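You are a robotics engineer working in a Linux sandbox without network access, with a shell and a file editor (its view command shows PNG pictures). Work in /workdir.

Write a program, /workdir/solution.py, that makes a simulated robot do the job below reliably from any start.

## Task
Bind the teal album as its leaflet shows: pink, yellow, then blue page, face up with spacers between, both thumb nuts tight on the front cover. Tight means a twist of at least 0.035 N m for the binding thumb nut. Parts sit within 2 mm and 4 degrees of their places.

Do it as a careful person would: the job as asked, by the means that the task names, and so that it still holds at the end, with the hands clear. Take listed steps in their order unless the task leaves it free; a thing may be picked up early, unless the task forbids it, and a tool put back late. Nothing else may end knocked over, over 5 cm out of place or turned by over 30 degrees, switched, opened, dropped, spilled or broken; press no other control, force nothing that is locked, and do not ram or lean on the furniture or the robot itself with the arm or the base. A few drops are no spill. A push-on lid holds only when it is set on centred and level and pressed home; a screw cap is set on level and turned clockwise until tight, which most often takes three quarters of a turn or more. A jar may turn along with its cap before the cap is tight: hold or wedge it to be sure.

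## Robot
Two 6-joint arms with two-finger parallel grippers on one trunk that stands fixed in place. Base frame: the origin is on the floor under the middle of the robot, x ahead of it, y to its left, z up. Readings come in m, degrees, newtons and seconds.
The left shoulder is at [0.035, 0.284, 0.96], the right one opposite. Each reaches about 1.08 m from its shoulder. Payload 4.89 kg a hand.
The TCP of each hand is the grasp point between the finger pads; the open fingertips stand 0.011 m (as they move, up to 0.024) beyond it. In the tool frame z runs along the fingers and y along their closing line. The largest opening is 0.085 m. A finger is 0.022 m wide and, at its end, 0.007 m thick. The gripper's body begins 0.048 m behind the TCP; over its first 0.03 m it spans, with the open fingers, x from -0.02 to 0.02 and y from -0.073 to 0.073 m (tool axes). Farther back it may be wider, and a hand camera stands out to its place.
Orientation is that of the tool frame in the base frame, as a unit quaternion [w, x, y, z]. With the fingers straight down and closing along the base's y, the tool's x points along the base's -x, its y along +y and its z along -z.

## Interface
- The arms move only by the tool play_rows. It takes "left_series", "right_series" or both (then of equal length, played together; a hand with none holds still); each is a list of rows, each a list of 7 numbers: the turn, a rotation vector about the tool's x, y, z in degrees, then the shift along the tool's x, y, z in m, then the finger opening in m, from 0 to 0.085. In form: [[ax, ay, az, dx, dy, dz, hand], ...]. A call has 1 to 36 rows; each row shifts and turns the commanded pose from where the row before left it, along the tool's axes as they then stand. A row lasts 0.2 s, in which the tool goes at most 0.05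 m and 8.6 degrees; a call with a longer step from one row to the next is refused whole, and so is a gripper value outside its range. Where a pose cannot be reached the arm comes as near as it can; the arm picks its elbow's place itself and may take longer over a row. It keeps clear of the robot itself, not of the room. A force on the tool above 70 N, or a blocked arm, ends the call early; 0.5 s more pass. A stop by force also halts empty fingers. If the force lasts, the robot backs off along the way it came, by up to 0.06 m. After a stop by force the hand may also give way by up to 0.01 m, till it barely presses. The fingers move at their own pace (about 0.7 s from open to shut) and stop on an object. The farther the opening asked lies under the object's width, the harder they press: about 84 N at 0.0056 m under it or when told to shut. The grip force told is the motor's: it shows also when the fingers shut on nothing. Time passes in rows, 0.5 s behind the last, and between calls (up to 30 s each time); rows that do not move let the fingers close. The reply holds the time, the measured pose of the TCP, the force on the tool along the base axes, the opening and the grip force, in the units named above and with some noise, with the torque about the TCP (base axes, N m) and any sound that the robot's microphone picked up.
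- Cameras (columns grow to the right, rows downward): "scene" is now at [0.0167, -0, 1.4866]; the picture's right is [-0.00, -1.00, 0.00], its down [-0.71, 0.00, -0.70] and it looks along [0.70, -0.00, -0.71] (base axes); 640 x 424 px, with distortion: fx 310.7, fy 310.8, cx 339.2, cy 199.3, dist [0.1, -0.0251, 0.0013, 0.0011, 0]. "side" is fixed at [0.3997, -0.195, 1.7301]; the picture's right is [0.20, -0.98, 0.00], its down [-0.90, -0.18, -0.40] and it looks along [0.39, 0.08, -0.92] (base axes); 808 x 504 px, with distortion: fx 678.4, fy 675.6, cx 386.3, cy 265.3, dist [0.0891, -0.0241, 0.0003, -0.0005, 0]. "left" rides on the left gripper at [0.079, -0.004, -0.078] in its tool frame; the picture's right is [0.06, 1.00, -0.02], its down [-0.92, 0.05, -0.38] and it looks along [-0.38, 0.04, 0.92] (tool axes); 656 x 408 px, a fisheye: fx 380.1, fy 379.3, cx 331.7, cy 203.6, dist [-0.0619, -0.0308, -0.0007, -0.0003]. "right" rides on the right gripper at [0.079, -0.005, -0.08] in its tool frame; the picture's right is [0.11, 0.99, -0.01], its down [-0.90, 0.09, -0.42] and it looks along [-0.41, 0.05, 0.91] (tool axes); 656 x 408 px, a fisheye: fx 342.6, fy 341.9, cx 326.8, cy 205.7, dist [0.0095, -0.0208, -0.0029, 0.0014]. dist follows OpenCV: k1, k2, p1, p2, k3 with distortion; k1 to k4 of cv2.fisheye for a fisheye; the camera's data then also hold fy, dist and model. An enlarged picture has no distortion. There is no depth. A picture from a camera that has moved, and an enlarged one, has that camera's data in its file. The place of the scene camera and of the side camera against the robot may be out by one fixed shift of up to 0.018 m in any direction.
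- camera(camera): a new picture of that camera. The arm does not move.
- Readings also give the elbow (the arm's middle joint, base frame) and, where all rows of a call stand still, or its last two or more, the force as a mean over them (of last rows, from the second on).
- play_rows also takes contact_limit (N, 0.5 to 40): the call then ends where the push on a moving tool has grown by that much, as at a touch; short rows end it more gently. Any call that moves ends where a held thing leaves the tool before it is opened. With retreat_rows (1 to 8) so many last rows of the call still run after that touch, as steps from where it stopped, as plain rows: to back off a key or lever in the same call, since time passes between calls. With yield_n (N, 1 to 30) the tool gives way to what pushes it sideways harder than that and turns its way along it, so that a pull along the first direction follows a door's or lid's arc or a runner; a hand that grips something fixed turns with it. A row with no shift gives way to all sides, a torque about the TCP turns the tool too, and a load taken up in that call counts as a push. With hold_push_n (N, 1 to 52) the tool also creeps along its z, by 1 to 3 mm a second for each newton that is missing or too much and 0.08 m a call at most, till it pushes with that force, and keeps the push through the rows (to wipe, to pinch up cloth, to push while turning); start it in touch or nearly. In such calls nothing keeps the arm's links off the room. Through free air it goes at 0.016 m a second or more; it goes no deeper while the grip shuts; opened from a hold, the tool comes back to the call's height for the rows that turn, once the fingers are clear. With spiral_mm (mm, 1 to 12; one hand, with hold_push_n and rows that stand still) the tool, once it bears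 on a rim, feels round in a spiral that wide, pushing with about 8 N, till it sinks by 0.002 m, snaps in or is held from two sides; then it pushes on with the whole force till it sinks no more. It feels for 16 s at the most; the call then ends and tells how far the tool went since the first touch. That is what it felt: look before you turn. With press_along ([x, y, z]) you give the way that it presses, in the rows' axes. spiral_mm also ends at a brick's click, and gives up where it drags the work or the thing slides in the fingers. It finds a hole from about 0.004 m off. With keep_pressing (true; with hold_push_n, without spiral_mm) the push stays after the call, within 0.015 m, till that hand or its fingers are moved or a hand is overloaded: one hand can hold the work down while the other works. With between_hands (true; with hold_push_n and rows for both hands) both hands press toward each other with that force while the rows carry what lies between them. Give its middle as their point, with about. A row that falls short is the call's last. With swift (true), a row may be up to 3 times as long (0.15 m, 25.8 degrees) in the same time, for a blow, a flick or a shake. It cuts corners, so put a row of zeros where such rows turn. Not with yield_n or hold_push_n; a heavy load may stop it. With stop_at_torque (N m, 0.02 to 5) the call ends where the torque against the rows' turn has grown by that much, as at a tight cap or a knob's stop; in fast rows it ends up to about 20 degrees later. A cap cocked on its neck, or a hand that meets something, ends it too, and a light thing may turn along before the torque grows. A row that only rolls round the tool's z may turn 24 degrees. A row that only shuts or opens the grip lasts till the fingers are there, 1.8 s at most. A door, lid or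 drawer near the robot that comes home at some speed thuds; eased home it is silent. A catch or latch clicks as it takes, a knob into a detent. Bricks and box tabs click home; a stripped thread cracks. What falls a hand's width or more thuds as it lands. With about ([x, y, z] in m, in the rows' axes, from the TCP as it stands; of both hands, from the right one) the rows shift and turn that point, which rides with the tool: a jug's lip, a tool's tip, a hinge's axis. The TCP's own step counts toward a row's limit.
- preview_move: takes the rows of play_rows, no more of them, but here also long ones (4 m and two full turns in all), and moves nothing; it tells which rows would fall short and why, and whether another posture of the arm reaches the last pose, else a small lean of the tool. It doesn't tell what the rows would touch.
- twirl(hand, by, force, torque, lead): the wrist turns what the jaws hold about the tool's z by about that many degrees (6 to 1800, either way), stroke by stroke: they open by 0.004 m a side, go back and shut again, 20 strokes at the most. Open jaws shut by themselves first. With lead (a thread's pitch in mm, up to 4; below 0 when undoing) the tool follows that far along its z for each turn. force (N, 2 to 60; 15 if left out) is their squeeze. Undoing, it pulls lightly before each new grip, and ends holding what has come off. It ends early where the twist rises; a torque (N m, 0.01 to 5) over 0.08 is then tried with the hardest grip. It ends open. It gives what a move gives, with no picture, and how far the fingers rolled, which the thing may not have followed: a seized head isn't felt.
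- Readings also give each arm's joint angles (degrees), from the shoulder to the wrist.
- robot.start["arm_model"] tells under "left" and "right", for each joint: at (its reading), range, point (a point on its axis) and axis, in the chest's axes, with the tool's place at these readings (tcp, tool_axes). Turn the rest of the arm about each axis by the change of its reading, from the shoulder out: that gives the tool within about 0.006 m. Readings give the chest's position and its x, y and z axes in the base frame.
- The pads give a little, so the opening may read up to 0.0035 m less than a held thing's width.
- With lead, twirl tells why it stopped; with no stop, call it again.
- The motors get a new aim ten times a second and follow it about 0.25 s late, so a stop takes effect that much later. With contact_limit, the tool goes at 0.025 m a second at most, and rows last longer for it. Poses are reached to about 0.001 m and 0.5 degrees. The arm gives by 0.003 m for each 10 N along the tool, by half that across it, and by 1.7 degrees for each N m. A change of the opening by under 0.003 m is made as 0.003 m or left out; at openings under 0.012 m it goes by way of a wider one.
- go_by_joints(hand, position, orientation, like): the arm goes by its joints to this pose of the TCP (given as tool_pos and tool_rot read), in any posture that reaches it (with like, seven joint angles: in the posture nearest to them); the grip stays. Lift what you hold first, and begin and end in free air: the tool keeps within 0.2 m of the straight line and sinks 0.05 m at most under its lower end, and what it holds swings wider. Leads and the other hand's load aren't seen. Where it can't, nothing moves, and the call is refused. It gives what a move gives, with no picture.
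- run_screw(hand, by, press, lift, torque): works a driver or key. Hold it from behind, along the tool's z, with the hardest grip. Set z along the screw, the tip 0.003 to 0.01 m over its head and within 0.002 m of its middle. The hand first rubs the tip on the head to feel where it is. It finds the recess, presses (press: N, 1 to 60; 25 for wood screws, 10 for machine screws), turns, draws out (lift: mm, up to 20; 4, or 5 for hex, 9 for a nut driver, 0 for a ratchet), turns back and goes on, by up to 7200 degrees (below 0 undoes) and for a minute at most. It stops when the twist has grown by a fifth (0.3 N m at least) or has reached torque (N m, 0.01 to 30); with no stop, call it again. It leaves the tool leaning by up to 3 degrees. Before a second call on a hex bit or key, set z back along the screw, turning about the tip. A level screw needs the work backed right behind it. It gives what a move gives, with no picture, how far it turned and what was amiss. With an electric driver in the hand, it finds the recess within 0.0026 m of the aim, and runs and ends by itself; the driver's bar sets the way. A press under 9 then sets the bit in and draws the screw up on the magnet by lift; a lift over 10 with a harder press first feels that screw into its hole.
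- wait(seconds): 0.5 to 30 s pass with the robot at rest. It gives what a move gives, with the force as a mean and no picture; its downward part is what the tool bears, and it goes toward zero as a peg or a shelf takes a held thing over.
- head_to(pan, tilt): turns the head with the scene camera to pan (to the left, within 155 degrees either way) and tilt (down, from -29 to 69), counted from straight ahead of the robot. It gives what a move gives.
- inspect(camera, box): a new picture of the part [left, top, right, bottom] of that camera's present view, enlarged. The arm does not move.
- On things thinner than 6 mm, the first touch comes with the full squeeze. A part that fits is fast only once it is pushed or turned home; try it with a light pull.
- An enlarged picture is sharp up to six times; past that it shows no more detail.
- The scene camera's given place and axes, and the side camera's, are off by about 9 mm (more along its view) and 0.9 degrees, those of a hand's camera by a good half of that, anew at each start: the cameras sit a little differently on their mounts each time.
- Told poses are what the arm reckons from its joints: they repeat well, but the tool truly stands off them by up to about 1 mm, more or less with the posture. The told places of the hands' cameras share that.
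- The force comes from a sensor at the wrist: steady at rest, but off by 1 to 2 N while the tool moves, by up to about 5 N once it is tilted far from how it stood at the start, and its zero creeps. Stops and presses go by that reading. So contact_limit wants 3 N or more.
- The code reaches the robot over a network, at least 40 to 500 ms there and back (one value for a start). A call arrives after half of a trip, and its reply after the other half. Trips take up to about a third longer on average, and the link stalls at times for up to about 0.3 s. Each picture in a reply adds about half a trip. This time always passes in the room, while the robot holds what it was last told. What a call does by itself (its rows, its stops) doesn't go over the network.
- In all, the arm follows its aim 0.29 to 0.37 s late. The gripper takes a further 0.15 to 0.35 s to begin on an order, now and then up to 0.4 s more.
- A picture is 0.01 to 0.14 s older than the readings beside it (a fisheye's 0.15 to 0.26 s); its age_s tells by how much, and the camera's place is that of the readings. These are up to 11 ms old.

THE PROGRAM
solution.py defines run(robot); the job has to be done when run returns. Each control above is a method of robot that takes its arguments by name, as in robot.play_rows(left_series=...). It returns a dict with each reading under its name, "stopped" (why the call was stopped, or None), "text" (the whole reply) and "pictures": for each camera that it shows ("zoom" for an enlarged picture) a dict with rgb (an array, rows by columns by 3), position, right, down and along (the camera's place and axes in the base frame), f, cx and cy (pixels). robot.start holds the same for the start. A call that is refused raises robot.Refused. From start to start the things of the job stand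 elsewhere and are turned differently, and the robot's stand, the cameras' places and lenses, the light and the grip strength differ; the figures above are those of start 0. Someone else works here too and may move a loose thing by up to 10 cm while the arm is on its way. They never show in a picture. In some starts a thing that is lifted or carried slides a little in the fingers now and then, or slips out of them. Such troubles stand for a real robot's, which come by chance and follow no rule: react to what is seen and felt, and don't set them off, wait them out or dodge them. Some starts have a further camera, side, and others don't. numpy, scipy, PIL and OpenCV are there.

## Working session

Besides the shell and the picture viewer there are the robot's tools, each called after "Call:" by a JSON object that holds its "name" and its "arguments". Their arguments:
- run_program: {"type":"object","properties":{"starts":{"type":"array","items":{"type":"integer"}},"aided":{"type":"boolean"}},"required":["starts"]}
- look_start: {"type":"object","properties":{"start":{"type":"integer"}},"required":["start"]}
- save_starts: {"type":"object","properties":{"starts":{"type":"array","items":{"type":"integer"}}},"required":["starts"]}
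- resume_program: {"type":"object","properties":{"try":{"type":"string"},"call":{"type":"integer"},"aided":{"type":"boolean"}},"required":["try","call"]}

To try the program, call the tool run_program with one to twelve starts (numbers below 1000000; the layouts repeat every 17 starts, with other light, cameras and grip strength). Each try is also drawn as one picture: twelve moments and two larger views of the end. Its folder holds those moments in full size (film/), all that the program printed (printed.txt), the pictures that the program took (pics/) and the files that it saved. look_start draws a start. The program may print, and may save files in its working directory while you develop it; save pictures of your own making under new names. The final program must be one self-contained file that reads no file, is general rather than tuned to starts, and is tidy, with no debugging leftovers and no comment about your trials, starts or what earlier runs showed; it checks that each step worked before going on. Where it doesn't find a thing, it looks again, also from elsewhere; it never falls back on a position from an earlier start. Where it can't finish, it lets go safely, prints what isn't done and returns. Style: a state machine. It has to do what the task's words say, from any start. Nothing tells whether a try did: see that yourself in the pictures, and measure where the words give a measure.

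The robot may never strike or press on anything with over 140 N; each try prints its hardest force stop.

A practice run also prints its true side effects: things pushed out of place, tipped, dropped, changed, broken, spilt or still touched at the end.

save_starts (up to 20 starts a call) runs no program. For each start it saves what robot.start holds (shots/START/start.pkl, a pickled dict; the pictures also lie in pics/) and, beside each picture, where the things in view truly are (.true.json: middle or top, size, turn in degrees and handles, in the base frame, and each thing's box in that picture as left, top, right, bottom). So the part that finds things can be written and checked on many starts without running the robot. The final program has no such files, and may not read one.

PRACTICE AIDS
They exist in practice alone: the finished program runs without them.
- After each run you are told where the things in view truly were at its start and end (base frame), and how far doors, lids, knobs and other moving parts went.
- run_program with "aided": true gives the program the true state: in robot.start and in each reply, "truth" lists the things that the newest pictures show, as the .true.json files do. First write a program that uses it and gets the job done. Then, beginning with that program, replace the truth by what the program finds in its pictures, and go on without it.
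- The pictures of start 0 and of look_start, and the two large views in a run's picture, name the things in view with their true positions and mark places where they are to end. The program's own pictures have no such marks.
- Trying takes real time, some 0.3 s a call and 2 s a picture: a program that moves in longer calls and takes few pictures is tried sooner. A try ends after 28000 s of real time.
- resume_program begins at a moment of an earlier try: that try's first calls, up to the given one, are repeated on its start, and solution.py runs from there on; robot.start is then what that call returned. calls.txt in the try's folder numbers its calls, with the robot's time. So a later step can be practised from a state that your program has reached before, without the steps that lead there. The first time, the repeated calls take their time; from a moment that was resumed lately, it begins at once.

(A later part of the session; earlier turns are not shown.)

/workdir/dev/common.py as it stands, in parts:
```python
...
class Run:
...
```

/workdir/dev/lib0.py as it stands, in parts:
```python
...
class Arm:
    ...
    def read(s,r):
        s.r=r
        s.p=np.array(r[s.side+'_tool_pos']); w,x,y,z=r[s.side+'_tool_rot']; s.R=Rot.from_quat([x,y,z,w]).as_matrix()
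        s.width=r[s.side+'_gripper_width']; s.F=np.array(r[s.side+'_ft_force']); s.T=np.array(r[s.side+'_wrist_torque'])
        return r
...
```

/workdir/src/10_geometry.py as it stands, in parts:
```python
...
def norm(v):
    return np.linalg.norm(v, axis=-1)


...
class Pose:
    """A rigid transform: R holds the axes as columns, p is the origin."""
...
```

```bash
cd /workdir && cat src/60_bench.py; cat dev/tail.py dev/build.sh dev/common.py
```

```text
# ---------------------------------------------------------------- the work place

class Bench:
    """What is known of the work place. The mat's frame lies on its top, with y away from the robot;
    the album's frame is that of the back cover."""

    def __init__(self, kit, mat, mat_size, album):
        self.kit, self.mat, self.mat_size, self.album = kit, mat, mat_size, album
        self.parts = []
        self.fitted = []

    def stack(self, extra=()):
        """The parts on the posts, from the back cover up, and on them any `extra` kinds."""
        parts = [Part(self.kit[BACK], self.album)]
        for kind in [*self.fitted, *extra]:
            if kind != NUT:
                parts.append(Part(self.kit[kind], parts[-1].pose.shifted(UP * self.kit[kind].thickness)))
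        return parts

    def seat(self, kind):
        """Where the next part of this kind belongs."""
        if kind != NUT:
            return self.stack([kind])[-1].pose
        return self.nut_seat(self.fitted.count(NUT))

    def nut_seat(self, index):
        return self.stack()[-1].pose @ Pose(None, self.kit[FRONT].holes[1 - index] + UP * self.kit[NUT].thickness)

    @property
    def tip_height(self):
        return self.album.p[2] + self.kit.post_height

    def is_fitted(self, part):
        """Whether something that was seen is one of the parts on the posts."""
        holes = self.album.inverse()(part.pose(part.shape.holes))[:, None, :2]
        return part.kind in self.fitted and norm(holes - self.kit.tips[:, :2]).min(1).max() < 0.014

    def _blocks(self, ignored):
        """Everything that stands up from the table, as (frame of its top, low corner, high corner)."""
        yield self.mat, -self.mat_size / 2, self.mat_size / 2
        for tip in self.album(self.kit.tips):
            yield Pose(None, tip), np.full(2, -0.003), np.full(2, 0.003)
        for part in self.parts + self.stack()[-2:]:
            if part is not ignored:
                yield part.pose, part.shape.low, part.shape.high
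                if part.shape.handle.any():
                    knob = np.array([26 if part.kind == FRONT else 16, 15]) * self.kit.mm
                    yield part.pose @ Pose(None, part.shape.handle), -knob, knob

    def heights(self, points, ignored=None, margin=0.001):
        """The height of the highest thing within `margin` of each point, seen from above."""
        heights = np.full(len(points), self.mat.p[2] - MAT_THICKNESS)
        for frame, low, high in self._blocks(ignored):
            local = frame.inverse()(points)[:, :2]
            nearest = np.clip(local, low, high)
            top = frame.p[2] + nearest @ frame.R[2, :2]
            heights = np.where(norm(local - nearest) <= margin, np.maximum(heights, top), heights)
        return heights

    @property
    def leaflet_normal(self):
        return self.mat.R @ turn((1, 0, 0), 90 - LEAFLET_LEAN) @ UP

    def leaflet_room(self, centres, radii):
        """The gap between spheres and the space behind the mat in which the leaflet leans."""
        foot = self.mat((0, self.mat_size[1] / 2 + 0.005, -MAT_THICKNESS))
        beside = np.abs((centres - foot) @ self.mat.R[:, 0]) - 0.45 * self.mat_size[0]
        return (np.maximum((centres - foot) @ self.leaflet_normal, beside) - radii).min()

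    def table_room(self, centres, radii):
        return (centres[:, 2] - radii - self.heights(centres, margin=0.7 * radii)).min()

    def admits(self, arm, pose):
        """Whether the arm reaches this pose with room for its hand."""
        return arm.reaches(pose) and min(self.leaflet_room(*arm.body(pose)), self.table_room(*arm.body(pose))) > 0.003

    def free_places(self, shape):
        """Poses on the mat at which this part would lie with room round it, nearest to the robot first."""
        rim = shape.outline.points[::3]
        footprint = np.vstack([rim, (rim + shape.middle) / 2]) - shape.middle
        spots = [self.mat((x, y, shape.thickness))
                 for x in np.arange(-0.28, 0.29, 0.02) for y in np.arange(-0.1, 0.07, 0.02)]
        for spot in sorted(spots, key=lambda p: norm(p - self.album.p) + 0.5 * norm(p[:2])):
            for yaw in (0, 180, 90, -90):
                centred = Pose(self.mat.R @ turn(UP, yaw), spot)
                levels = [self.heights(centred(footprint), margin=margin) for margin in (0, 0.012)]
                if np.abs(np.array(levels) - self.mat.p[2]).max() < 0.0005:
                    yield centred @ Pose(None, -shape.middle)


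def measure_bench(views, cover, overview, mat_outline, cover_outline):
    """The bench, from calibrated views of the back cover and the scene camera's outlines; None without posts."""
    cover, size, _ = next(filter(None, (cover_dots(view, cover) for view in views)))
    cover, size = fit_rectangle(views, cover, size, (0.003, 0.0015, 0.001))
    kit = Kit(size.sum() * 132 / 232)
    ways = [frame @ Pose(None, -kit[BACK].middle) for frame in (cover, cover @ HALF_TURN)]
    album = next((way for view in views for way in ways if find_posts(view, kit, way, 0.004)), None)
    if album is None:
        return None
    height = cover.p[2] - kit[BACK].thickness
    offset = cover.p - enclosing_rectangle(overview.on_level(cover_outline, cover.p[2]))[0].p
    mat, mat_size = enclosing_rectangle(overview.on_level(mat_outline, height) + offset)
    return Bench(kit, mat if mat.R[:, 1] @ mat.p > 0 else mat @ HALF_TURN, mat_size, album)


# ---------------------------------------------------------------- planning grasps

Grasp = namedtuple("Grasp", "arm hold width opening twist name")
Grasp.__doc__ = "hold is the part's pose in the tool frame before the jaws close; they then turn it by twist."


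def hover_pose(bench, shape, seat, hold):
    """The tool pose that holds a part just over the tips of the posts."""
    return seat.at_height(bench.tip_height + shape.thickness + HOVER) @ hold.inverse()


def sighting_pose(bench, shape, hover, side=-1):
    """A tool pose near `hover` from which the camera sees the posts beside the held part."""
    forward, across = level(hover.yaw), bench.album.R[:, 0]
    shifts = {SPACER: 0.047 * side * across - 0.022 * forward, NUT: -0.025 * forward}
    return hover.shifted(shifts.get(shape.kind, 0.025 * across) + 0.006 * UP)


def plan_seat(bench, arm, shape, hold):
    """The part's seat, turned so that this arm can fit it as it is held; None if it needs a new grip."""
    sights = hold.inverse()(arm.camera.p) - shape.holes
    if max(angle_between(sight, UP) for sight in sights) > 58:
        return None
    if shape.kind == NUT:
        fit, yaws = angle_between(hold.R[:, 2], -UP) < 4 and abs(hold.p[0]) < 0.0015, range(0, 360, 30)
    elif shape.kind == SPACER:
        fit, yaws = abs(hold.inverse()(UP * fingertip_reach(0))[1]) < 0.018 and abs(hold.R[1, 0]) > 0.99, (0, 180)
    else:
        fit, yaws = hold.R[0, 0] < -0.7, (0,)
    options = []
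    for yaw in yaws if fit else ():
        seat = bench.seat(shape.kind) @ Pose(turn(UP, yaw))
        hover = hover_pose(bench, shape, seat, hold)
        poses = (seat @ hold.inverse(), hover, sighting_pose(bench, shape, hover))
        if all(bench.admits(arm, pose) for pose in poses) and abs(arm.roll(hover)) < arm.roll_limit - 6:
            options.append((abs(arm.roll(hover)), seat))
    return min(options, key=lambda option: option[0])[1] if options else None


def grasp_choices(shape):
    """Ways to hold a part, as (cost, bearing of the camera, width, pitch, shift, twist, gap at each jaw)."""
    spacer = shape.kind == SPACER
    pitches = [sign * p for p in (5, 10, 15, 20, 27, 35, 45, 55) for sign in (1, -1)] + [0]
    shifts = (0, 0.012, -0.012, 0.024, -0.024, 0.036, -0.036) if spacer else (0,)
    twists = (0, 12, -12, 25, -25, 40, -40, 55, -55) if spacer else (0,)
    for (closing, width), side, pitch, shift, twist, gap in itertools.product(
            shape.grips, (90, 270), pitches, shifts, twists, (0.004, 0.002)):
        heading = closing + side
        cost = abs(pitch) / 10 + abs(shift) / 0.012 + abs(twist) / 5 + 3 * (twist != 0) + (gap < 0.003)
        if shape.knob:
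            cost += angle_between(level(heading), level(180)) / 20
        if abs(shift) < 0.03 or abs(twist) < 20:
            yield cost, heading, width, pitch, shift, twist, gap


def gripping_pose(shape, heading, width, pitch, shift):
    """The tool in the part's frame, with the fingertips just above the foot of the handle."""
    dip = np.sin(np.radians(pitch))
    anchor = np.array([-np.clip(0.02 * dip, -0.006, 0.006), 0, fingertip_reach(width)])
    clearance = {SPACER: 0.0013, NUT: 0.0025}.get(shape.kind, 0.0008)
    height = clearance + (0.011 - abs(anchor[0])) * abs(dip) - shape.handle_height
    R = pointing_down(heading) @ turn((0, 1, 0), pitch)
    return Pose(R, shape.handle + (0, shift, height) - R @ anchor)


def plan_grasp(bench, arms, part, failed=()):
    """The cheapest grasp of a part, as (cost, Grasp). The names of grasps that `failed` cost extra."""
    shape, normal = part.shape, part.pose.R[:, 2]
    best = (np.inf, None)
    for base_cost, heading, width, pitch, shift, twist, gap in sorted(grasp_choices(shape)):
        if base_cost > best[0]:
            break
        slope = np.radians(abs(twist))
        opening = width / np.cos(slope) + 0.026 * np.tan(slope) + 2 * gap
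        pose = part.pose @ gripping_pose(shape, heading + twist, width, pitch, shift)
        for arm in arms:
            if not (arm.reaches(pose) and arm.reaches(pose.shifted(normal * APPROACH))):
                continue
            tips = pose(np.vstack([fingertips(w, fingertip_reach(w)) for w in (opening, (opening + width) / 2, width)]))
            shallow = max(0, (bench.heights(tips, part) - tips[:, 2]).max() - 0.0003) / normal[2]
            raised = pose.shifted(normal * shallow)
            if shallow > shape.handle_height - 0.0018 or bench.table_room(*arm.body(raised)) < 0.003:
                continue
            grasp = Grasp(arm, raised.inverse() @ part.pose, width, opening, twist, (arm.side, heading, shift, twist))
            cost = (base_cost + (shallow / 0.0015) ** 2 + abs(arm.roll(raised)) / 150 + 3 * list(failed).count(grasp.name)
                    + 2 * norm(pose.p - arm.base) + 400 * max(0, 0.005 - bench.leaflet_room(*arm.body(raised))))
            if cost < best[0] and (twist or plan_seat(bench, arm, shape, grasp.hold) is None):
                cost += 5
            if cost < best[0]:
                best = (cost, grasp)
    return best


# ---- dev wrapper
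import pickle, traceback, time as _time, base64, io, zlib
class _Rec:
    def __init__(s, robot):
        s._r = robot; s.start = robot.start; s.Refused = robot.Refused; s.log = []; s.notes = []
    def __getattr__(s, name):
        if name.startswith('_'): raise AttributeError(name)
        def call(**kw):
            try: r = getattr(s._r, name)(**kw)
            except s.Refused as e:
                s.log.append((name, kw, str(e))); s.notes.append(f'   #{len(s.log)} REFUSED {e}'); raise
            q = dict(r); q['pictures'] = {k: {a: b for a, b in p.items() if a != 'rgb'} for k, p in (r.get('pictures') or {}).items()}
            s.log.append((name, kw, q))
            if r.get('stopped') or name == 'twirl': s.notes.append(f'   #{len(s.log)} {name} stopped: {r["stopped"]}')
            return r
        return call
def _freeze(o):
    class P(pickle.Pickler):
        def persistent_id(s, x):
            if isinstance(x, _Rec): return 'robot'
            if isinstance(x, np.ndarray) and x.size > 100000: return 'big'
            if isinstance(x, type) and x.__name__ in ('Job','Arm','Pose','Bench','Kit','Shape','Part','Edges','View'): return x.__name__
    b = io.BytesIO(); P(b, 2).dump(o); return b.getvalue()
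def _thaw(b, robot):
    class U(pickle.Unpickler):
        def persistent_load(s, k): return robot if k == 'robot' else None if k == 'big' else globals()[k]
    return U(io.BytesIO(b)).load()
_RESUME = None
_EXPERIMENT = None
def run(robot):
    R = _Rec(robot); states = []
    import builtins
    def _print(*a):
        R.notes.append('   > ' + ' '.join(map(str, a)))
        if str(a[0])[:1].isupper(): builtins.print(*a)
    globals()['print'] = _print
    try:
        if _RESUME:
            job = _thaw(zlib.decompress(base64.b64decode(_RESUME[1])), R); state = State[_RESUME[0]]
            if _EXPERIMENT: state = _EXPERIMENT(job) or State.END
        else:
            job = Job(R); state = State.ORIENT
        while state is not State.END:
            states.append((len(R.log), state.name, _freeze(job)))
            a = job.arm
            R.notes.append('#%d t%.0f cpu%.0f %s %s %s' % (len(R.log), max(x.reply['clock'] for x in job.arms), _time.process_time(), state.name, job.wanted, a.side + ' w%.1f F%s' % (a.width * 1e3, a.force) if a else '')
                + (' hold %s tilt %.1f' % ((job.hold.p * 1e3).round(1), 180 - job.hold.tilt) if job.hold else '') + (' album %s %.1f' % ((job.bench.album.p * 1e3).round(1), job.bench.album.yaw) if state.name in ('THREAD', 'SCREW', 'SURVEY') else ''))
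            state = job.step(state)
    except Exception:
        print(traceback.format_exc()[-900:])
    finally:
        open('notes.txt', 'w').write('\n'.join(R.notes) + '\n')
        st = dict(robot.start); st['pictures'] = {k: {a: (b if a != 'rgb' else np.shape(b)) for a, b in p.items()} for k, p in (st.get('pictures') or {}).items()}
        pickle.dump(dict(start=st, log=R.log, states=states), open('log.pkl', 'wb'))
#!/bin/bash
# build.sh [final] | build.sh resume RUN CALL [experiment.py]
cd /workdir; cat src/*.py > solution.py
[ "$1" = final ] || cat dev/tail.py >> solution.py
if [ "$1" = resume ]; then python3 - "$2" "$3" >> solution.py <<'P'
import sys,pickle,base64,zlib
s=[s for s in pickle.load(open(f'/workdir/runs/{sys.argv[1]}/log.pkl','rb'))['states'] if s[0]==int(sys.argv[2])][-1]
print('_RESUME =',repr((s[1],base64.b64encode(zlib.compress(s[2])).decode())))
P
[ -n "$4" ] && cat "$4" >> solution.py; fi
python3 -m py_compile solution.py && wc solution.py; rm -rf __pycache__
import glob,pickle,sys,types,time
import numpy as np
np.set_printoptions(suppress=True,linewidth=200,precision=4)
for f in sorted(glob.glob('/workdir/src/*.py')): exec(compile(open(f).read(),f,'exec'))
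DATA=sorted(glob.glob('/workdir/runs/00[67]_*/data.pkl'),key=lambda f:int(f.split('start')[1].split('/')[0]))
class FakeRobot:
    def __init__(s,start): s.start=start
def load(f,cal=True):
    d=pickle.load(open(f,'rb')); d['n']=int(f.split('start')[1].split('/')[0])
    d['arms']={s:Arm(FakeRobot(d['start']),s) for s in('left','right')}
    for s,a in d['arms'].items():
        a.camera_told=Pose(*d['mount'][s])
    if cal:
        d['cal']=pickle.load(open(f.replace('data.pkl','cal.pkl'),'rb'))
        for s,c in d['cal'].items(): d['arms'][s].camera_error=Pose(*c['err'])
    d['th']=lambda n:[t for t in d['truth'] if n in t['name']]
    b=d['th']('back cover')[0]; d['F']=Pose(turn(UP,b['yaw']),[*b['centre'][:2],b['foot_top_z'][0]])
    def views(tag,side=None):
        o=[]
        for s in d['shots']:
            if s['tag'].startswith(tag) and side in(None,s['cam']):
                a=d['arms'].get(s['cam'])
                if a: a.width=s['width']
                v=View(s['pic'],a); v.shot=s; o.append(v)
        return o
    d['views']=views
    if cal:
        for s in d['cal']:
            v=views('cal',s)[1];fr,size,_=cover_dots(v,d['F'].at_height(d['cal'][s]['z']))
            d['arms'][s].colour_cast=colour_cast(v,fr,size)
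        d['kit']=Kit(0.128*{3:.9998,5:.9949,7:.9829,9:.9504,11:.9942,12:.9462,13:1.0009,15:.9984,19:.949}[d['n']])
        d['zm']=d['cal']['right']['z']-0.003
    return d
def bgr(x): return np.ascontiguousarray(np.clip(x,0,255).astype(np.uint8)[...,::-1])
def sheet_of(ims,cols,out='/workdir/dev/m.png',size=None):
    if size: ims=[cv2.resize(i,None,fx=size/max(i.shape[:2]),fy=size/max(i.shape[:2]),interpolation=cv2.INTER_AREA) for i in ims]
    h=max(i.shape[0] for i in ims);w=max(i.shape[1] for i in ims);rows=(len(ims)+cols-1)//cols
    M=np.zeros((rows*h,cols*w,3),np.uint8)
    for k,i in enumerate(ims):
        r,c=divmod(k,cols);M[r*h:r*h+i.shape[0],c*w:c*w+i.shape[1]]=i if i.ndim==3 else i[...,None]
    cv2.imwrite(out,M)
def label(im,t):
    cv2.putText(im,t,(3,14),0,0.5,(0,0,0),3);cv2.putText(im,t,(3,14),0,0.5,(255,255,255),1);return im
def dots(im,px,c=(0,0,255),r=1):
    for p in np.reshape(px,(-1,2)):
        if np.all(np.abs(p)<5000): cv2.circle(im,tuple(np.round(p*16).astype(int)),int(r*16),c,-1,cv2.LINE_AA,4)
    return im
exec(open('/workdir/dev/tail.py').read())
class Run:
    def __init__(s,name):
        s.dir=glob.glob(f'/workdir/runs/{name}')[0];d=pickle.load(open(s.dir+'/log.pkl','rb'));s.log=d['log'];s.states=d['states'];s.start=d['start']
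        s.name=s.dir.split('/')[-1]
        fs=sorted((f for f in glob.glob(s.dir+'/pics/*.png') if not f.split('/')[-1].startswith('000')),key=lambda f:int(f.split('/')[-1].split('_')[0]))
        s.files={}
        for cam in ('zoom','scene'):
            calls=[k+1 for k,l in enumerate(s.log) if isinstance(l[2],dict) and cam in l[2]['pictures']]
            s.files.update(zip(calls[::-1],[f for f in fs if cam in f][::-1]))
    def state(s,call): return [x for x in s.states if x[0]<call][-1]
    def job(s,call,after=False):
        x=[x for x in s.states if x[0]>=call] if after else None
        return _thaw((x[0] if x else s.state(call))[2],None)
    def view(s,call):
        n,kw,r=s.log[call-1];j=s.job(call);a={x.side:x for x in j.arms}.get(kw.get('camera'))
        if a: a._read([l[2] for l in s.log[:call] if 'left_tool_rot' in l[2]][-1])
        p=dict(r['pictures'].get('zoom') or r['pictures']['scene']);p['rgb']=cv2.imread(s.files[call])[...,::-1]
        v=View(p,a);v.job=j;v.arm=a;v.call=call;v.state=s.state(call)[1];return v
    def views(s,state=None): return [s.view(c) for c in sorted(s.files) if state in (None,s.state(c)[1])]
    def show(s,a,b):
        for k in range(a,b+1):
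            n,kw,r=s.log[k-1]
            if isinstance(r,str): print(k,n,r);continue
            side=kw.get('hand') or ('left' if 'left_series' in kw else 'right' if 'right_series' in kw else None)
            if side: print(k,n,len(kw.get(side+'_series',[])),{a:b for a,b in kw.items() if 'series' not in a and a!='hand'},'t',r['clock'],r[side+'_tool_pos'],'F',r[side+'_ft_force'],'T',r[side+'_wrist_torque'],'w',r[side+'_gripper_width'],r[side+'_grip_force'],(r['stopped'] or '')[:60])
def annotate(v,*things):
    im=bgr(v.rgb);cs,_=cv2.findContours(1-v.clear,cv2.RETR_LIST,cv2.CHAIN_APPROX_NONE);cv2.drawContours(im,cs,-1,(0,160,255),1)
    for t in things: dots(im,v.project(t.pose(t.shape.edges.points) if isinstance(t,Part) else t))
    return label(im,f'#{v.call} {v.state}')
```

```bash
cd /workdir && for s in 0 13 14 19; do echo == $s; grep -v "^[A-Z]* *$" runs/009_start$s/notes.txt | cut -c1-150 | grep -E "rub|THREAD|:" | head -70; done
```

```text
== 0
   > GRASP, spacer: it is no longer between the fingers
#63 t156 cpu19 THREAD spacer left w17.6 F[ 0.   0.2 -0.5] hold [ 0.7  0.  16.9] tilt 0.3 album [756.9   7.9 749.9] -48.4
   #65 play_rows stopped: stopped in row 11 (left hand): the force on the tool changed by as much as was asked; the commanded pose now lies on the row
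   > THREAD, spacer: it did not go over the tips
#69 t167 cpu20 THREAD spacer left w17.3 F[0.  0.3 0.1] hold [ 0.4  0.  17.3] tilt 0.2 album [756.8   8.3 749.8] -48.6
   > rub spacer [-0.1  0.7 -0.7] -2.2 -2.0 0.3
#93 t227 cpu21 THREAD pink page right w26.6 F[-0.3 -0.4  0.2] hold [57.4  0.1 20.5] tilt 5.2 album [757.8   9.6 750.8] -48.4
   > rub pink page [-0.7 -0.4  0.4] -1.7 -1.7 0.5
#115 t279 cpu23 THREAD spacer right w17.3 F[-0.2 -0.8  0.3] hold [ 0.2 -0.  16.6] tilt 0.2 album [755.6  11.5 751. ] -48.6
   #117 play_rows stopped: stopped in row 12 (right hand): the force on the tool changed by as much as was asked; the commanded pose now lies on the r
   > THREAD, spacer: it did not go over the tips
#121 t290 cpu24 THREAD spacer right w17.3 F[-0.1 -1.2 -0.2] hold [ 0.1 -0.  16.7] tilt 0.1 album [755.8  11.4 750.9] -48.6
   > rub spacer [-0.2 -0.8 -0.1] -2.0 -1.8 0.5
#144 t346 cpu25 THREAD yellow page left w26.6 F[-0.4  0.9  0.1] hold [56.9  0.1 24.6] tilt 0.0 album [755.3  12.1 749.9] -48.5
   > rub yellow page [ 0.3  0.  -0.1] 1.6 1.6 0.5
   > THREAD, yellow page: the arm stopped (fell short)
#156 t374 cpu26 THREAD yellow page left w26.6 F[-0.2  0.5 -0.4] hold [56.9  0.1 24.6] tilt 0.1 album [755.5  11.5 750. ] -48.5
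   > rub yellow page [ 0.3  0.3 -0.1] -2.1 -2.2 0.2
   > GRASP, spacer: it is no longer between the fingers
#185 t452 cpu29 THREAD spacer right w17.6 F[-0.4 -1.3 -0.1] hold [-5.   0.  19.2] tilt 20.9 album [756.2  11.7 751. ] -48.3
   > rub spacer [-0.3 -0.8  0.4] -1.1 -1.8 1.2
   > rub spacer [ 0.  -0.8  0.2] -2.1 -1.4 0.8
#212 t522 cpu30 THREAD blue page left w23.0 F[0.6 0.9 0.1] hold [55.7 -0.1 24.7] tilt 0.1 album [755.2  11.  749.9] -48.0
   > rub blue page [ 0.3  0.6 -0.5] -1.6 -1.6 0.6
   > CHOOSE, spacer: it is not where it was seen
#238 t580 cpu37 THREAD spacer left w17.6 F[-0.4  0.2 -0.1] hold [ 0.4  0.1 17.6] tilt 0.4 album [754.1  10.6 749.9] -47.9
   > rub spacer [-0.2  0.2  0.3] -0.7 -0.4 0.3
   > rub spacer [0.3 0.1 0.7] 0.1 0.0 0.3
   > rub spacer [-0.1  0.5 -0.6] 0.3 0.3 0.3
   > THREAD, spacer: it is caught on the posts
#253 t619 cpu38 THREAD spacer left w17.3 F[-0.4  0.1  0.5] hold [ 0.5  0.  17.6] tilt 0.2 album [753.   10.6 749.9] -48.2
   > rub spacer [-0.2  1.  -0.3] 1.1 1.3 0.2
   > rub spacer [0.2 0.3 0.2] 1.3 1.4 0.3
   > rub spacer [ 0.4  0.6 -0.1] 1.6 1.6 0.2
   > THREAD, spacer: it is caught on the posts
#268 t658 cpu38 THREAD spacer left w17.3 F[ 0.2  0.7 -0.2] hold [ 0.4  0.1 17.6] tilt 0.6 album [751.8  10.8 750. ] -48.2
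   > THREAD, spacer: the arm stopped (fell short)
#275 t670 cpu39 THREAD spacer left w17.3 F[ 0.2 -0.7  0. ] hold [ 0.5  0.1 17.6] tilt 0.1 album [751.4  11.2 750.1] -48.2
   > rub spacer [0.  1.3 0.1] -3.2 -2.9 0.4
#299 t736 cpu40 THREAD front cover right w25.2 F[ 0.3 -1.1 -0.1] hold [56.1  0.1 24.1] tilt 0.4 album [751.7  12.4 751.2] -48.0
   > rub front cover [-0.1 -0.9 -0.6] -0.7 -0.7 0.2
   > rub front cover [ 0.1 -0.8 -0.2] -0.3 -0.3 0.2
   > rub front cover [ 0.  -0.5 -0.4] 0.4 0.4 0.3
   > THREAD, front cover: it is caught on the posts
#315 t775 cpu41 THREAD front cover right w25.2 F[-0.1 -0.8 -0.4] hold [56.   0.  24.1] tilt 0.4 album [751.7  12.4 751.1] -47.9
   > rub front cover [ 0.1 -0.5 -0.2] 0.8 0.8 0.1
   > rub front cover [ 0.5 -1.1  0. ] 0.5 0.5 0.0
   > rub front cover [ 0.1 -0.8 -0.4] 0.9 0.8 0.1
   > THREAD, front cover: it is caught on the posts
#331 t813 cpu41 THREAD front cover right w25.2 F[-0.1 -0.3  0. ] hold [56.   0.  24.2] tilt 0.3 album [751.9  12.  751.1] -47.7
   > rub front cover [ 0.2 -0.7 -0.2] 2.4 2.4 0.4
   > THREAD, front cover: the arm stopped (fell short)
#342 t834 cpu42 THREAD front cover right w25.2 F[-0.3 -0.7 -0.2] hold [56.   0.  24.1] tilt 0.4 album [752.1  11.4 751.1] -48.0
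   > rub front cover [-0.1 -0.7 -0.5] -1.8 -1.7 0.2
== 13
#62 t143 cpu13 THREAD spacer left w17.7 F[-0.3  0.1 -0.1] hold [ 1.6  0.2 17.9] tilt 5.8 album [651.  -61.9 747.1] -46.7
   #64 play_rows stopped: stopped in row 11 (left hand): the force on the tool changed by as much as was asked; the commanded pose now lies on the row
   > THREAD, spacer: it did not go over the tips
#68 t154 cpu14 THREAD spacer left w17.7 F[-0.3 -0.2 -0.4] hold [ 1.6  0.2 18. ] tilt 6.1 album [650.8 -62.1 747.1] -46.7
   #70 play_rows stopped: stopped in row 12 (left hand): the force on the tool changed by as much as was asked; the commanded pose now lies on the row
   > THREAD, spacer: it did not go over the tips
#74 t164 cpu14 THREAD spacer left w17.7 F[-0.4 -0.1 -0.5] hold [ 1.6  0.1 18.3] tilt 5.0 album [650.7 -62.  747.1] -46.6
   > rub spacer [-0.4  0.4 -0.6] -2.2 -2.1 0.1
#97 t222 cpu16 THREAD pink page right w26.9 F[-0.1 -0.3  0. ] hold [55.7  0.2 24.2] tilt 0.2 album [650.8 -62.1 747.7] -46.7
   > rub pink page [-0.4  0.4  0.1] -2.6 -2.7 0.1
#118 t271 cpu18 THREAD spacer right w17.7 F[-0.2 -0.3 -0.2] hold [ 1.7  0.2 16.9] tilt 5.4 album [650.2 -62.5 747.9] -46.6
   > rub spacer [-0.9  0.3  0. ] -3.1 -2.9 0.5
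#141 t326 cpu19 THREAD yellow page left w26.9 F[-0.3 -0.1 -0.1] hold [56.4 -0.1 24.5] tilt 0.4 album [649.5 -63.6 747.2] -46.7
   > rub yellow page [-0.5 -0.1 -0.1] 0.0 -0.1 0.2
   > rub yellow page [-0.1 -0.2 -0.3] 0.3 0.3 0.3
   > rub yellow page [-0.1 -0.2 -0.2] 0.4 0.4 0.3
   > THREAD, yellow page: it is caught on the posts
#157 t365 cpu20 THREAD yellow page left w26.9 F[-0.7 -0.1 -0.1] hold [56.4 -0.1 24.5] tilt 0.4 album [649.4 -64.1 747.3] -46.5
   > rub yellow page [-0.4  0.1  0. ] 1.6 1.5 0.3
   > rub yellow page [-0.1  0.2 -0.2] 2.1 2.0 0.3
   > THREAD, yellow page: the arm stopped (fell short)
#171 t395 cpu21 THREAD yellow page left w26.9 F[-0.5  0.3 -0.1] hold [56.4 -0.1 24.5] tilt 0.4 album [649.1 -65.5 747.3] -46.5
   > rub yellow page [-0.1  0.2 -0.4] -2.6 -2.8 0.3
#193 t452 cpu22 THREAD spacer right w17.7 F[-0.2  0.  -0.1] hold [ 0.5  0.2 17.7] tilt 0.1 album [648.7 -65.8 748.3] -46.6
   > rub spacer [-0.3  0.4  0. ] -0.8 -0.7 0.4
   > rub spacer [-0.4  0.1 -0.1] -0.9 -0.7 0.3
   > rub spacer [0.  0.4 0.1] 0.1 0.0 0.4
   > THREAD, spacer: it is caught on the posts
#208 t491 cpu23 THREAD spacer right w17.7 F[ 0.  -0.2  0.1] hold [ 0.5  0.2 17.7] tilt 0.2 album [648.4 -65.9 748. ] -46.2
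   > rub spacer [-0.2  0.1 -0.3] 0.5 0.9 0.4
   > rub spacer [-0.3 -0.3  0.3] 1.0 1.0 0.4
   > rub spacer [-0.2 -0.1  0. ] 0.4 0.4 0.4
   > THREAD, spacer: it is caught on the posts
#223 t530 cpu24 THREAD spacer right w17.7 F[ 0.  -0.5  0.1] hold [ 0.5  0.2 17.7] tilt 0.1 album [648.  -66.7 748.3] -46.0
   > THREAD, spacer: the arm stopped (fell short)
#231 t549 cpu24 THREAD spacer right w17.7 F[-0.3 -0.2 -0.1] hold [ 0.5  0.2 17.6] tilt 0.2 album [647.8 -67.2 747.8] -45.7
   > rub spacer [-0.6 -0.1 -0.1] -2.0 -1.7 0.3
#255 t603 cpu26 THREAD blue page left w23.1 F[-0.5  0.  -0.1] hold [56.4  0.  24.7] tilt 0.2 album [647.1 -68.8 747.2] -45.5
   > rub blue page [-0.6  0.2 -0.4] -0.4 -0.5 0.6
   > rub blue page [-0.7 -0.1  0.1] -0.8 -0.8 0.4
   > rub blue page [-0.6 -0.1  0.1] -0.4 -0.4 0.2
   > THREAD, blue page: it is caught on the posts
#271 t641 cpu26 THREAD blue page left w23.1 F[-0.9  0.1  0. ] hold [56.4 -0.1 24.7] tilt 0.2 album [647.2 -70.3 747.4] -45.3
   > rub blue page [-0.8 -0.2 -0.3] 1.2 1.2 0.6
   > rub blue page [-0.9 -0.7  0.1] 1.1 1.1 0.4
   > rub blue page [-0.5  0.   0.1] 1.5 1.5 0.4
   > THREAD, blue page: it is caught on the posts
#287 t679 cpu27 THREAD blue page left w23.1 F[-0.6 -0.4 -0.1] hold [56.4 -0.1 24.7] tilt 0.2 album [646.9 -71.9 747.5] -45.2
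   > THREAD, blue page: it did not go over the tips
#294 t689 cpu27 THREAD blue page left w23.1 F[-1.5  0.1 -0.3] hold [56.4 -0.1 24.7] tilt 0.2 album [646.8 -71.8 747.2] -45.2
   > rub blue page [-0.6  0.   0.1] -0.9 -1.0 0.6
   > rub blue page [-0.7 -0.3 -0.1] -1.1 -1.1 0.5
   > rub blue page [-0.6 -0.3 -0.1] -0.7 -0.7 0.1
   > THREAD, blue page: it is caught on the posts
#310 t727 cpu28 THREAD blue page left w23.1 F[-0.7  0.3  0. ] hold [56.4 -0.1 24.7] tilt 0.2 album [646.2 -73.6 747.2] -44.8
   > rub blue page [-0.6 -0.4  0.5] 3.2 0.4 2.9
   > rub blue page [-0.4 -0.2  0.2] -2.6 0.3 3.0
#335 t785 cpu29 THREAD spacer left w17.7 F[-0.6 -0.4 -0.2] hold [-3.6  0.  19.4] tilt 9.9 album [643.8 -75.2 747.4] -44.3
   > THREAD, spacer: the arm stopped (fell short)
#342 t797 cpu30 THREAD spacer left w17.7 F[-0.6 -0.8  0.1] hold [-3.6  0.1 19.4] tilt 10.2 album [644.4 -75.3 747.3] -44.3
   > rub spacer [-0.8  0.1  0.3] -4.2 -4.1 1.4
#365 t857 cpu31 THREAD front cover right w25.2 F[-0.7 -0.2 -0.6] hold [55.3  0.2 24.3] tilt 0.3 album [643.7 -75.3 748.1] -44.5
   > rub front cover [-0.7  0.2 -1.1] -1.5 -1.5 0.4
== 14
#61 t138 cpu19 THREAD spacer left w17.9 F[-0.1 -0.4 -0.3] hold [ 0.5  0.  16. ] tilt 0.6 album [663.2 -76.5 745.2] -48.9
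   > rub spacer [0.2 0.  0. ] -2.0 -1.8 0.3
#85 t198 cpu20 THREAD pink page right w27.5 F[ 0.  -0.1  0.1] hold [57.7  0.1 23.9] tilt 0.1 album [663.5 -75.7 745.7] -49.1
   > rub pink page [-0.5 -0.3 -0.5] -2.4 -2.4 0.3
#106 t247 cpu22 THREAD spacer right w17.6 F[-0.5 -0.3 -0.9] hold [ 0.7  0.1 17.6] tilt 0.2 album [663.7 -75.6 745.2] -49.1
   > rub spacer [-0.2  0.2 -0.6] -1.3 -1.0 0.1
   > rub spacer [-0.3 -0.3 -0.5] -0.5 -0.4 0.2
   > rub spacer [-0.8 -0.2  0.1] -0.9 -0.9 0.1
   > THREAD, spacer: it is caught on the posts
#121 t287 cpu23 THREAD spacer right w17.6 F[ 0.7 -0.3  0. ] hold [ 0.6  0.1 17.6] tilt 0.4 album [663.7 -74.7 745.6] -49.1
   > THREAD, spacer: the arm stopped (fell short)
#128 t300 cpu23 THREAD spacer right w17.6 F[-0.1 -1.   0. ] hold [ 0.6  0.1 17.6] tilt 0.3 album [664.1 -74.1 745.6] -49.0
   #130 play_rows stopped: stopped in row 7 (right hand): the force on the tool changed by as much as was asked; the commanded pose now lies on the ro
   > THREAD, spacer: it did not go over the tips
#134 t309 cpu24 THREAD spacer right w17.6 F[-0.3 -0.5 -0.4] hold [ 0.7  0.1 17.5] tilt 0.2 album [664.  -74.  745.5] -49.0
   #136 play_rows stopped: stopped in row 11 (right hand): the force on the tool changed by as much as was asked; the commanded pose now lies on the r
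   > THREAD, spacer: it did not go over the tips
#140 t320 cpu25 THREAD spacer right w17.6 F[ 0.2 -0.9 -1.2] hold [ 0.7  0.1 17.6] tilt 0.2 album [664.1 -74.  745.5] -49.1
   #142 play_rows stopped: stopped in row 12 (right hand): the force on the tool changed by as much as was asked; the commanded pose now lies on the r
   > THREAD, spacer: it did not go over the tips
   > Not done: spacer, yellow page, spacer, blue page, spacer, front cover, thumb nut, thumb nut
== 19
   > GRASP, spacer: it is no longer between the fingers
   > CHOOSE, spacer: it is not where it was seen
#71 t150 cpu14 THREAD spacer left w16.8 F[-0.5 -0.5 -0.3] hold [-1.   0.2 17.1] tilt 4.5 album [634.9 162.5 755. ] -39.7
   > rub spacer [-0.4 -0.1  0.1] -3.6 -3.4 0.4
#93 t196 cpu15 THREAD pink page left w25.5 F[ 0.1 -0.3 -0.3] hold [54.   0.1 24.5] tilt 0.3 album [635.1 162.3 755.1] -39.6
   > rub pink page [-0.1 -0.1  0.2] -2.5 -2.5 0.3
#115 t250 cpu17 THREAD spacer right w16.8 F[ 0.7 -0.3  0. ] hold [ 0.4  0.  16.7] tilt 0.6 album [635.3 161.9 755.1] -39.5
   > rub spacer [ 1.1 -0.4 -0.6] -3.1 -2.3 0.7
#138 t302 cpu18 THREAD yellow page left w25.5 F[-0.6  0.   0.3] hold [53.5  0.3 23.9] tilt 0.2 album [635.2 162.3 754.9] -39.4
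   > rub yellow page [-0.4 -0.1  0.3] -0.5 -0.5 0.3
   > rub yellow page [-0.5  0.   0.3] -0.0 -0.0 0.3
   > rub yellow page [-0.4 -0.3  0.7] -0.0 -0.0 0.3
   > THREAD, yellow page: it is caught on the posts
#154 t340 cpu19 THREAD yellow page left w25.5 F[-0.5 -0.1  0.3] hold [53.5  0.3 23.9] tilt 0.2 album [635.8 162.1 755. ] -39.4
   > rub yellow page [-0.1  0.   0.5] 1.1 1.0 0.5
   > rub yellow page [-0.5  0.2  0.2] 1.4 1.4 0.2
   > rub yellow page [-0.2 -0.3  0.2] 1.0 1.0 0.1
   > THREAD, yellow page: it is caught on the posts
#170 t378 cpu20 THREAD yellow page left w25.5 F[-0.6 -0.2  0.2] hold [53.5  0.3 24. ] tilt 0.1 album [636.2 161.7 755.1] -39.3
   > rub yellow page [-0.2 -0.2  0.1] 2.5 2.4 0.5
   > THREAD, yellow page: the arm stopped (fell short)
#182 t406 cpu20 THREAD yellow page left w25.5 F[-1.3 -0.1  0.4] hold [53.5  0.2 23.9] tilt 0.2 album [636.9 161.3 754.7] -39.1
   > rub yellow page [-0.6  0.2  0.4] -0.8 -0.9 0.4
   > rub yellow page [-0.2 -0.2  0.4] -1.8 -1.8 0.3
#207 t467 cpu22 THREAD spacer right w16.8 F[ 1.2 -0.7 -0.6] hold [-0.6 -0.1 18.8] tilt 1.5 album [637.7 160.5 755.1] -39.2
   > rub spacer [ 0.6 -0.1 -0.4] -0.7 0.1 0.8
   > rub spacer [ 0.9 -0.2 -0.6] 0.4 0.5 0.2
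   > rub spacer [ 0.6  0.2 -0.5] 0.3 0.3 0.1
   > THREAD, spacer: it is caught on the posts
#222 t505 cpu22 THREAD spacer right w16.8 F[ 1.2 -0.1 -0.4] hold [-0.5 -0.1 18.8] tilt 1.6 album [637.5 160.1 755.1] -39.3
   > rub spacer [ 1.2 -0.1 -0.5] 0.3 1.1 0.7
   > rub spacer [ 1.  -0.3 -0.3] 0.6 0.8 0.5
   > rub spacer [ 1.2  0.  -0.7] 0.9 0.9 0.0
   > THREAD, spacer: it is caught on the posts
#237 t544 cpu23 THREAD spacer right w16.8 F[ 1.6 -0.1 -0.7] hold [-0.6 -0.1 18.8] tilt 1.5 album [637.3 159.8 755.2] -39.2
   > rub spacer [ 0.8  0.5 -0.5] 0.6 1.4 0.6
   > rub spacer [ 1.4 -0.2 -0.4] 0.3 0.5 0.4
   > rub spacer [ 0.5 -0.3 -0.2] 1.6 1.6 0.2
   > THREAD, spacer: it is caught on the posts
#252 t582 cpu24 THREAD spacer right w16.8 F[ 1.  -0.8 -0.2] hold [-0.6 -0.1 18.9] tilt 1.4 album [637.2 158.8 755. ] -39.1
   > rub spacer [ 0.9 -0.7 -0.2] 1.2 2.0 0.8
   > THREAD, spacer: the arm stopped (fell short)
#263 t611 cpu24 THREAD spacer right w16.8 F[ 1.  -0.8 -0.1] hold [-0.6 -0.1 18.9] tilt 1.3 album [637.5 157.4 755.1] -39.0
   #265 play_rows stopped: stopped in row 11 (right hand): the force on the tool changed by as much as was asked; the commanded pose now lies on the r
   > THREAD, spacer: it did not go over the tips
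   > Not done: spacer, blue page, spacer, front cover, thumb nut, thumb nut
```

```bash
cd /workdir && cat > dev/drift.py <<'E'
exec(open('/workdir/dev/common.py').read())
r=Run(sys.argv[1]);a,b=int(sys.argv[2]),int(sys.argv[3])
aim={}
def P(x,s):
    w,x_,y,z=x[s+'_tool_rot'];return Pose(Rotation.from_quat([x_,y,z,w]).as_matrix(),x[s+'_tool_pos'])
for s in('left','right'): aim[s]=P(r.start,s)
for k,(n,kw,q) in enumerate(r.log,1):
    if n!='play_rows' or isinstance(q,str): continue
    s='left' if 'left_series' in kw else 'right'
    p0=aim[s]
    for row in kw[s+'_series']:
        aim[s]=aim[s]@Pose(Rotation.from_rotvec(row[:3],degrees=True).as_matrix(),row[3:6])
    m=P(q,s)
    if a<=k<=b: print(k,s[0],len(kw[s+'_series']),'cl' if 'contact_limit' in kw else '  ','move',((aim[s].p-p0.p)*1e3).round(1),'meas-aim',((m.p-aim[s].p)*1e3).round(1),'rot',Rotation.from_matrix(m.R@aim[s].R.T).as_rotvec(degrees=True).round(2),'F',q[s+'_ft_force'],'STOP' if q['stopped'] else '')
    if q['stopped'] or norm(m.p-aim[s].p)>0.005: aim[s]=m
E
python3 dev/drift.py 009_start13 125 180; python3 - <<'E'
exec(open('/workdir/dev/common.py').read())
r=Run('009_start13')
for k in (145,148): print(r.log[k-1][2]['text'][:1500]); print(r.log[k-1][1]['left_series'][:3])
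E
```

```text
125 r 1    move [0.  0.  2.4] meas-aim [-0.6 -0.5 -0.7] rot [-0.1  -0.36  0.38] F [-0.5, 0.0, 0.4] 
126 r 4    move [0. 0. 0.] meas-aim [-0.5 -0.5 -0.6] rot [-0.1  -0.36  0.38] F [-0.4, 0.0, 0.3] 
127 r 5    move [-0.   0.  50.5] meas-aim [-0.9 -0.4  0.4] rot [-0.1  -0.36  0.38] F [-0.3, 0.3, -0.7] 
128 r 8    move [ 48.1 -21.4  72.5] meas-aim [-0.4 -0.5  0.5] rot [-0.37  0.    0.32] F [-0.7, 0.5, -0.1] 
130 r 23    move [-419.7 -622.2  278.2] meas-aim [ 1.5 -0.8  1.4] rot [-0.25  0.05  0.15] F [-0.3, 0.3, 0.2] 
131 l 26    move [ 181.4 -685.5 -308.5] meas-aim [-1.2  0.4  0.6] rot [ 0.34 -0.51 -0.29] F [-0.1, -0.1, -0.2] 
133 l 8    move [-21.3  19.  -77.3] meas-aim [-0.5  1.   0.9] rot [ 0.17 -0.19 -0.35] F [0.0, 0.0, 0.1] 
135 l 4    move [ -0.1   0.  -15.3] meas-aim [-0.6  0.7  0.8] rot [ 0.17 -0.19 -0.36] F [-0.3, -0.3, -0.1] 
136 l 13 cl move [ -0.1  -0.  -14.5] meas-aim [-0.3  0.7  0.5] rot [ 0.17 -0.19 -0.36] F [-0.2, -0.2, -0.1] 
137 l 4    move [0. 0. 0.] meas-aim [-0.3  0.8  0.5] rot [ 0.17 -0.19 -0.36] F [-0.1, 0.0, -0.1] 
138 l 3    move [ 0.1  0.1 28. ] meas-aim [-0.5  0.5  0.9] rot [ 0.17 -0.19 -0.36] F [0.2, 0.0, -0.4] 
139 l 12    move [200.8 -94.2  38.1] meas-aim [-1.6  0.2  1.8] rot [ 0.12 -0.29 -0.28] F [-0.3, -0.1, -0.1] 
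142 l 4    move [-17.1  18.2  -9.7] meas-aim [-1.   0.   1.3] rot [ 0.05 -0.2  -0.21] F [0.3, -0.3, 0.2] 
143 l 12 cl move [-0. -0. -9.] meas-aim [-1.1  0.   1.8] rot [ 0.05 -0.2  -0.21] F [0.0, 0.1, 0.6] 
144 l 2    move [-0. -0. -3.] meas-aim [-1.  -0.1  2.4] rot [ 0.05 -0.2  -0.21] F [-0.3, -0.2, -0.2] 
145 l 35    move [-0.  -0.  -3.5] meas-aim [-0.9 -0.3  2.7] rot [-0.01 -0.05  0.05] F [-0.5, -0.1, -0.1] 
147 l 2    move [0.2 0.2 3.5] meas-aim [-1.2 -0.2  2.9] rot [ 0.28 -0.17 -0.45] F [0.0, -0.2, -0.5] 
148 l 35    move [-0.  -0.  -3.5] meas-aim [-0.8 -0.2  3.2] rot [ 0.28 -0.17 -0.09] F [-0.1, -0.2, -0.3] 
150 l 2    move [0.1 0.1 3.5] meas-aim [-1.1 -0.2  3.1] rot [ 0.37 -0.26 -0.07] F [-0.3, -0.4, -0.2] 
151 l 35    move [-0.  -0.  -3.5] meas-aim [-1.  -0.2  3.2] rot [ 0.37 -0.26 -0.07] F [-0.1, -0.2, -0.2] 
153 l 3    move [0. 0. 0.] meas-aim [-1.  -0.2  3.2] rot [ 0.37 -0.26 -0.07] F [-0.1, -0.4, -0.3] 
154 l 2    move [ 0.1  0.1 23. ] meas-aim [-1.1 -0.4  3.5] rot [ 0.37 -0.26 -0.07] F [-0.2, 0.1, -0.7] 
155 l 6    move [ 17.3 -18.1   2.6] meas-aim [-1.6  0.4  3.4] rot [ 0.41 -0.31 -0.06] F [-0.7, -0.1, -0.1] 
158 l 4    move [-17.6  17.4 -10. ] meas-aim [-0.9 -0.2  3.2] rot [ 0.   -0.08 -0.23] F [0.0, -0.3, -0.3] 
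159 l 12 cl move [-0. -0. -9.] meas-aim [-0.8 -0.4  4.1] rot [ 0.   -0.08 -0.23] F [-0.3, -0.1, 0.4] 
160 l 2    move [-0. -0. -3.] meas-aim [-0.7 -0.2  4. ] rot [ 0.   -0.08 -0.23] F [-0.2, -0.3, 0.2] 
161 l 35    move [-0.  -0.  -3.5] meas-aim [-1.  -0.7  4.4] rot [ 0.01 -0.08 -0.07] F [-0.4, 0.1, 0.0] 
163 l 2    move [0.2 0.2 3.5] meas-aim [-1.3 -0.3  4.6] rot [ 0.34 -0.24 -0.06] F [-0.6, -0.1, -0.3] 
164 l 35    move [-0.  -0.  -3.5] meas-aim [-0.7 -0.8  4.6] rot [ 0.34 -0.24 -0.06] F [-0.1, 0.2, -0.2] 
166 l 2    move [0.1 0.1 3.5] meas-aim [-0.7 -1.   5.1] rot [ 0.41 -0.3  -0.05] F [-0.2, 0.3, -0.4] 
167 l 3    move [0. 0. 0.] meas-aim [0. 0. 0.] rot [0. 0. 0.] F [-0.1, 0.3, -0.7] 
168 l 2    move [-0.  -0.1 14.5] meas-aim [-0.4  0.4 -0.6] rot [-0.  0.  0.] F [-0.4, 0.2, -0.5] 
169 l 6    move [ 17.2 -18.2   2.5] meas-aim [-0.8  0.7 -0.5] rot [ 0. -0. -0.] F [-0.5, 0.3, -0.1] 
172 l 4    move [-17.8  16.6 -10. ] meas-aim [-0.1  1.1 -0.6] rot [-0.39  0.25 -0.03] F [-0.6, 0.0, -0.1] 
173 l 12 cl move [ 0.  0. -9.] meas-aim [-0.   0.8 -0. ] rot [-0.39  0.25 -0.03] F [-0.4, 0.2, 0.4] 
174 l 2    move [ 0.  0. -3.] meas-aim [-0.1  0.9  0.5] rot [-0.39  0.25 -0.03] F [0.4, 0.3, 0.2] 
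175 l 35    move [ 0.   0.  -3.5] meas-aim [-0.3  0.4 -0. ] rot [-0.33  0.09  0.07] F [-0.1, 0.2, -0.4] 
177 l 12 cl move [  0.    0.1 -21.2] meas-aim [-0.2  0.   1.2] rot [-0.27 -0.06  0.07] F [-0.3, -0.1, 1.3] 
178 l 1    move [-0.  -0.   2.4] meas-aim [-0.3  0.1  0.5] rot [-0.33  0.09  0.07] F [-0.2, 0.3, -0.7] 
179 l 4    move [0. 0. 0.] meas-aim [-0.4  0.1  0.4] rot [-0.33  0.09  0.07] F [-0.1, 0.3, -0.5] 
180 l 4    move [-0.  -0.2 40.7] meas-aim [-0.3  0.6  0.9] rot [-0.33  0.09  0.07] F [-0.2, -0.3, -0.2] 
clock: 341.1
left_tool_pos: [0.6879, -0.1052, 0.8129]
left_tool_rot: [-0.005, 0.395, 0.919, -0.003]
left_ft_force: [-0.5, -0.1, -0.1]
left_mean force: [-0.29, 0.04, -0.39]
left_wrist_torque: [0.06, -0.09, 0.01]
left_gripper_width: 0.0269
left_grip_force: 79.4
left_joint angles: [30.4, 54.7, 0.0, 57.7, 112.0, 89.7, -16.1]
left_elbow: [0.3561, 0.2389, 1.2061]
right_tool_pos: [0.2801, -0.7065, 1.1864]
right_tool_rot: [0.002, 0.603, 0.798, 0.0]
right_ft_force: [-0.3, 0.0, 0.0]
right_mean force: [-0.25, 0.0, 0.18]
right_wrist_torque: [-0.01, -0.05, 0.0]
right_gripper_width: 0.0853
right_grip_force: 0.0
right_joint angles: [-74.3, -20.8, 0.0, 100.4, 79.8, 89.9, -0.1]
right_elbow: [0.0259, -0.273, 1.3571]
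left joints allow a turn about the tool's z of: [150.0, -190.0]
chest position: [0.0001, -0.0001, 0.96]
chest axes: [[1.0, 0.0, 0.0], [0.0, 1.0, 0.0], [0.0, 0.0, 1.0]]
head pan, tilt: [-7.6, 49.5]
[[-0.0033715517370658545, 0.002812522731588496, 0.5999839350805721, -0.000820476362124789, 0.0002834630270705518, 0.00010343856170169641, 0.0], [0.0033715517370658545, -0.002812522731588496, -0.5999839350805721, 0.0008162389903435541, -0.0002910076484052837, 0.00011532885060117071, 0.0], [0.0033715517370658094, -0.002812522731588535, -0.5999839350805739, 0.0008254480469274128, -0.0002824574806882252, 0.00011534051969630532, 0.0]]
clock: 350.4
left_tool_pos: [0.6882, -0.105, 0.8134]
left_tool_rot: [-0.005, 0.396, 0.918, -0.003]
left_ft_force: [-0.1, -0.2, -0.3]
left_mean force: [-0.26, -0.02, -0.25]
left_wrist_torque: [0.04, -0.01, 0.02]
left_gripper_width: 0.0269
left_grip_force: 79.2
left_joint angles: [30.4, 54.7, 0.0, 57.6, 111.9, 89.6, -16.2]
left_elbow: [0.3559, 0.239, 1.2051]
right_tool_pos: [0.2801, -0.7065, 1.1864]
right_tool_rot: [0.002, 0.603, 0.798, 0.0]
right_ft_force: [-0.3, -0.1, 0.3]
right_mean force: [-0.23, 0.0, 0.19]
right_wrist_torque: [-0.01, -0.06, -0.01]
right_gripper_width: 0.0853
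right_grip_force: 0.1
right_joint angles: [-74.3, -20.8, 0.0, 100.4, 79.8, 89.9, -0.1]
right_elbow: [0.0259, -0.273, 1.3571]
left joints allow a turn about the tool's z of: [150.0, -190.0]
chest position: [0.0001, -0.0001, 0.96]
chest axes: [[1.0, 0.0, 0.0], [0.0, 1.0, 0.0], [0.0, 0.0, 1.0]]
head pan, tilt: [-7.6, 49.5]
[[-0.0020322501356018333, 0.0058384732968716265, 0.5999681509788248, -0.001233107658543453, 0.0007218206548649797, 9.817968850356351e-05, 0.0], [0.0020322501356018333, -0.0058384732968716265, -0.5999681509788248, 0.0012247507977998229, -0.0007325611947214261, 0.00012065813632033962, 0.0], [0.0020322501356018954, -0.00583847329687158, -0.5999681509788213, 0.001238568977787069, -0.0007197411191725567, 0.00012058018606475596, 0.0]]
```

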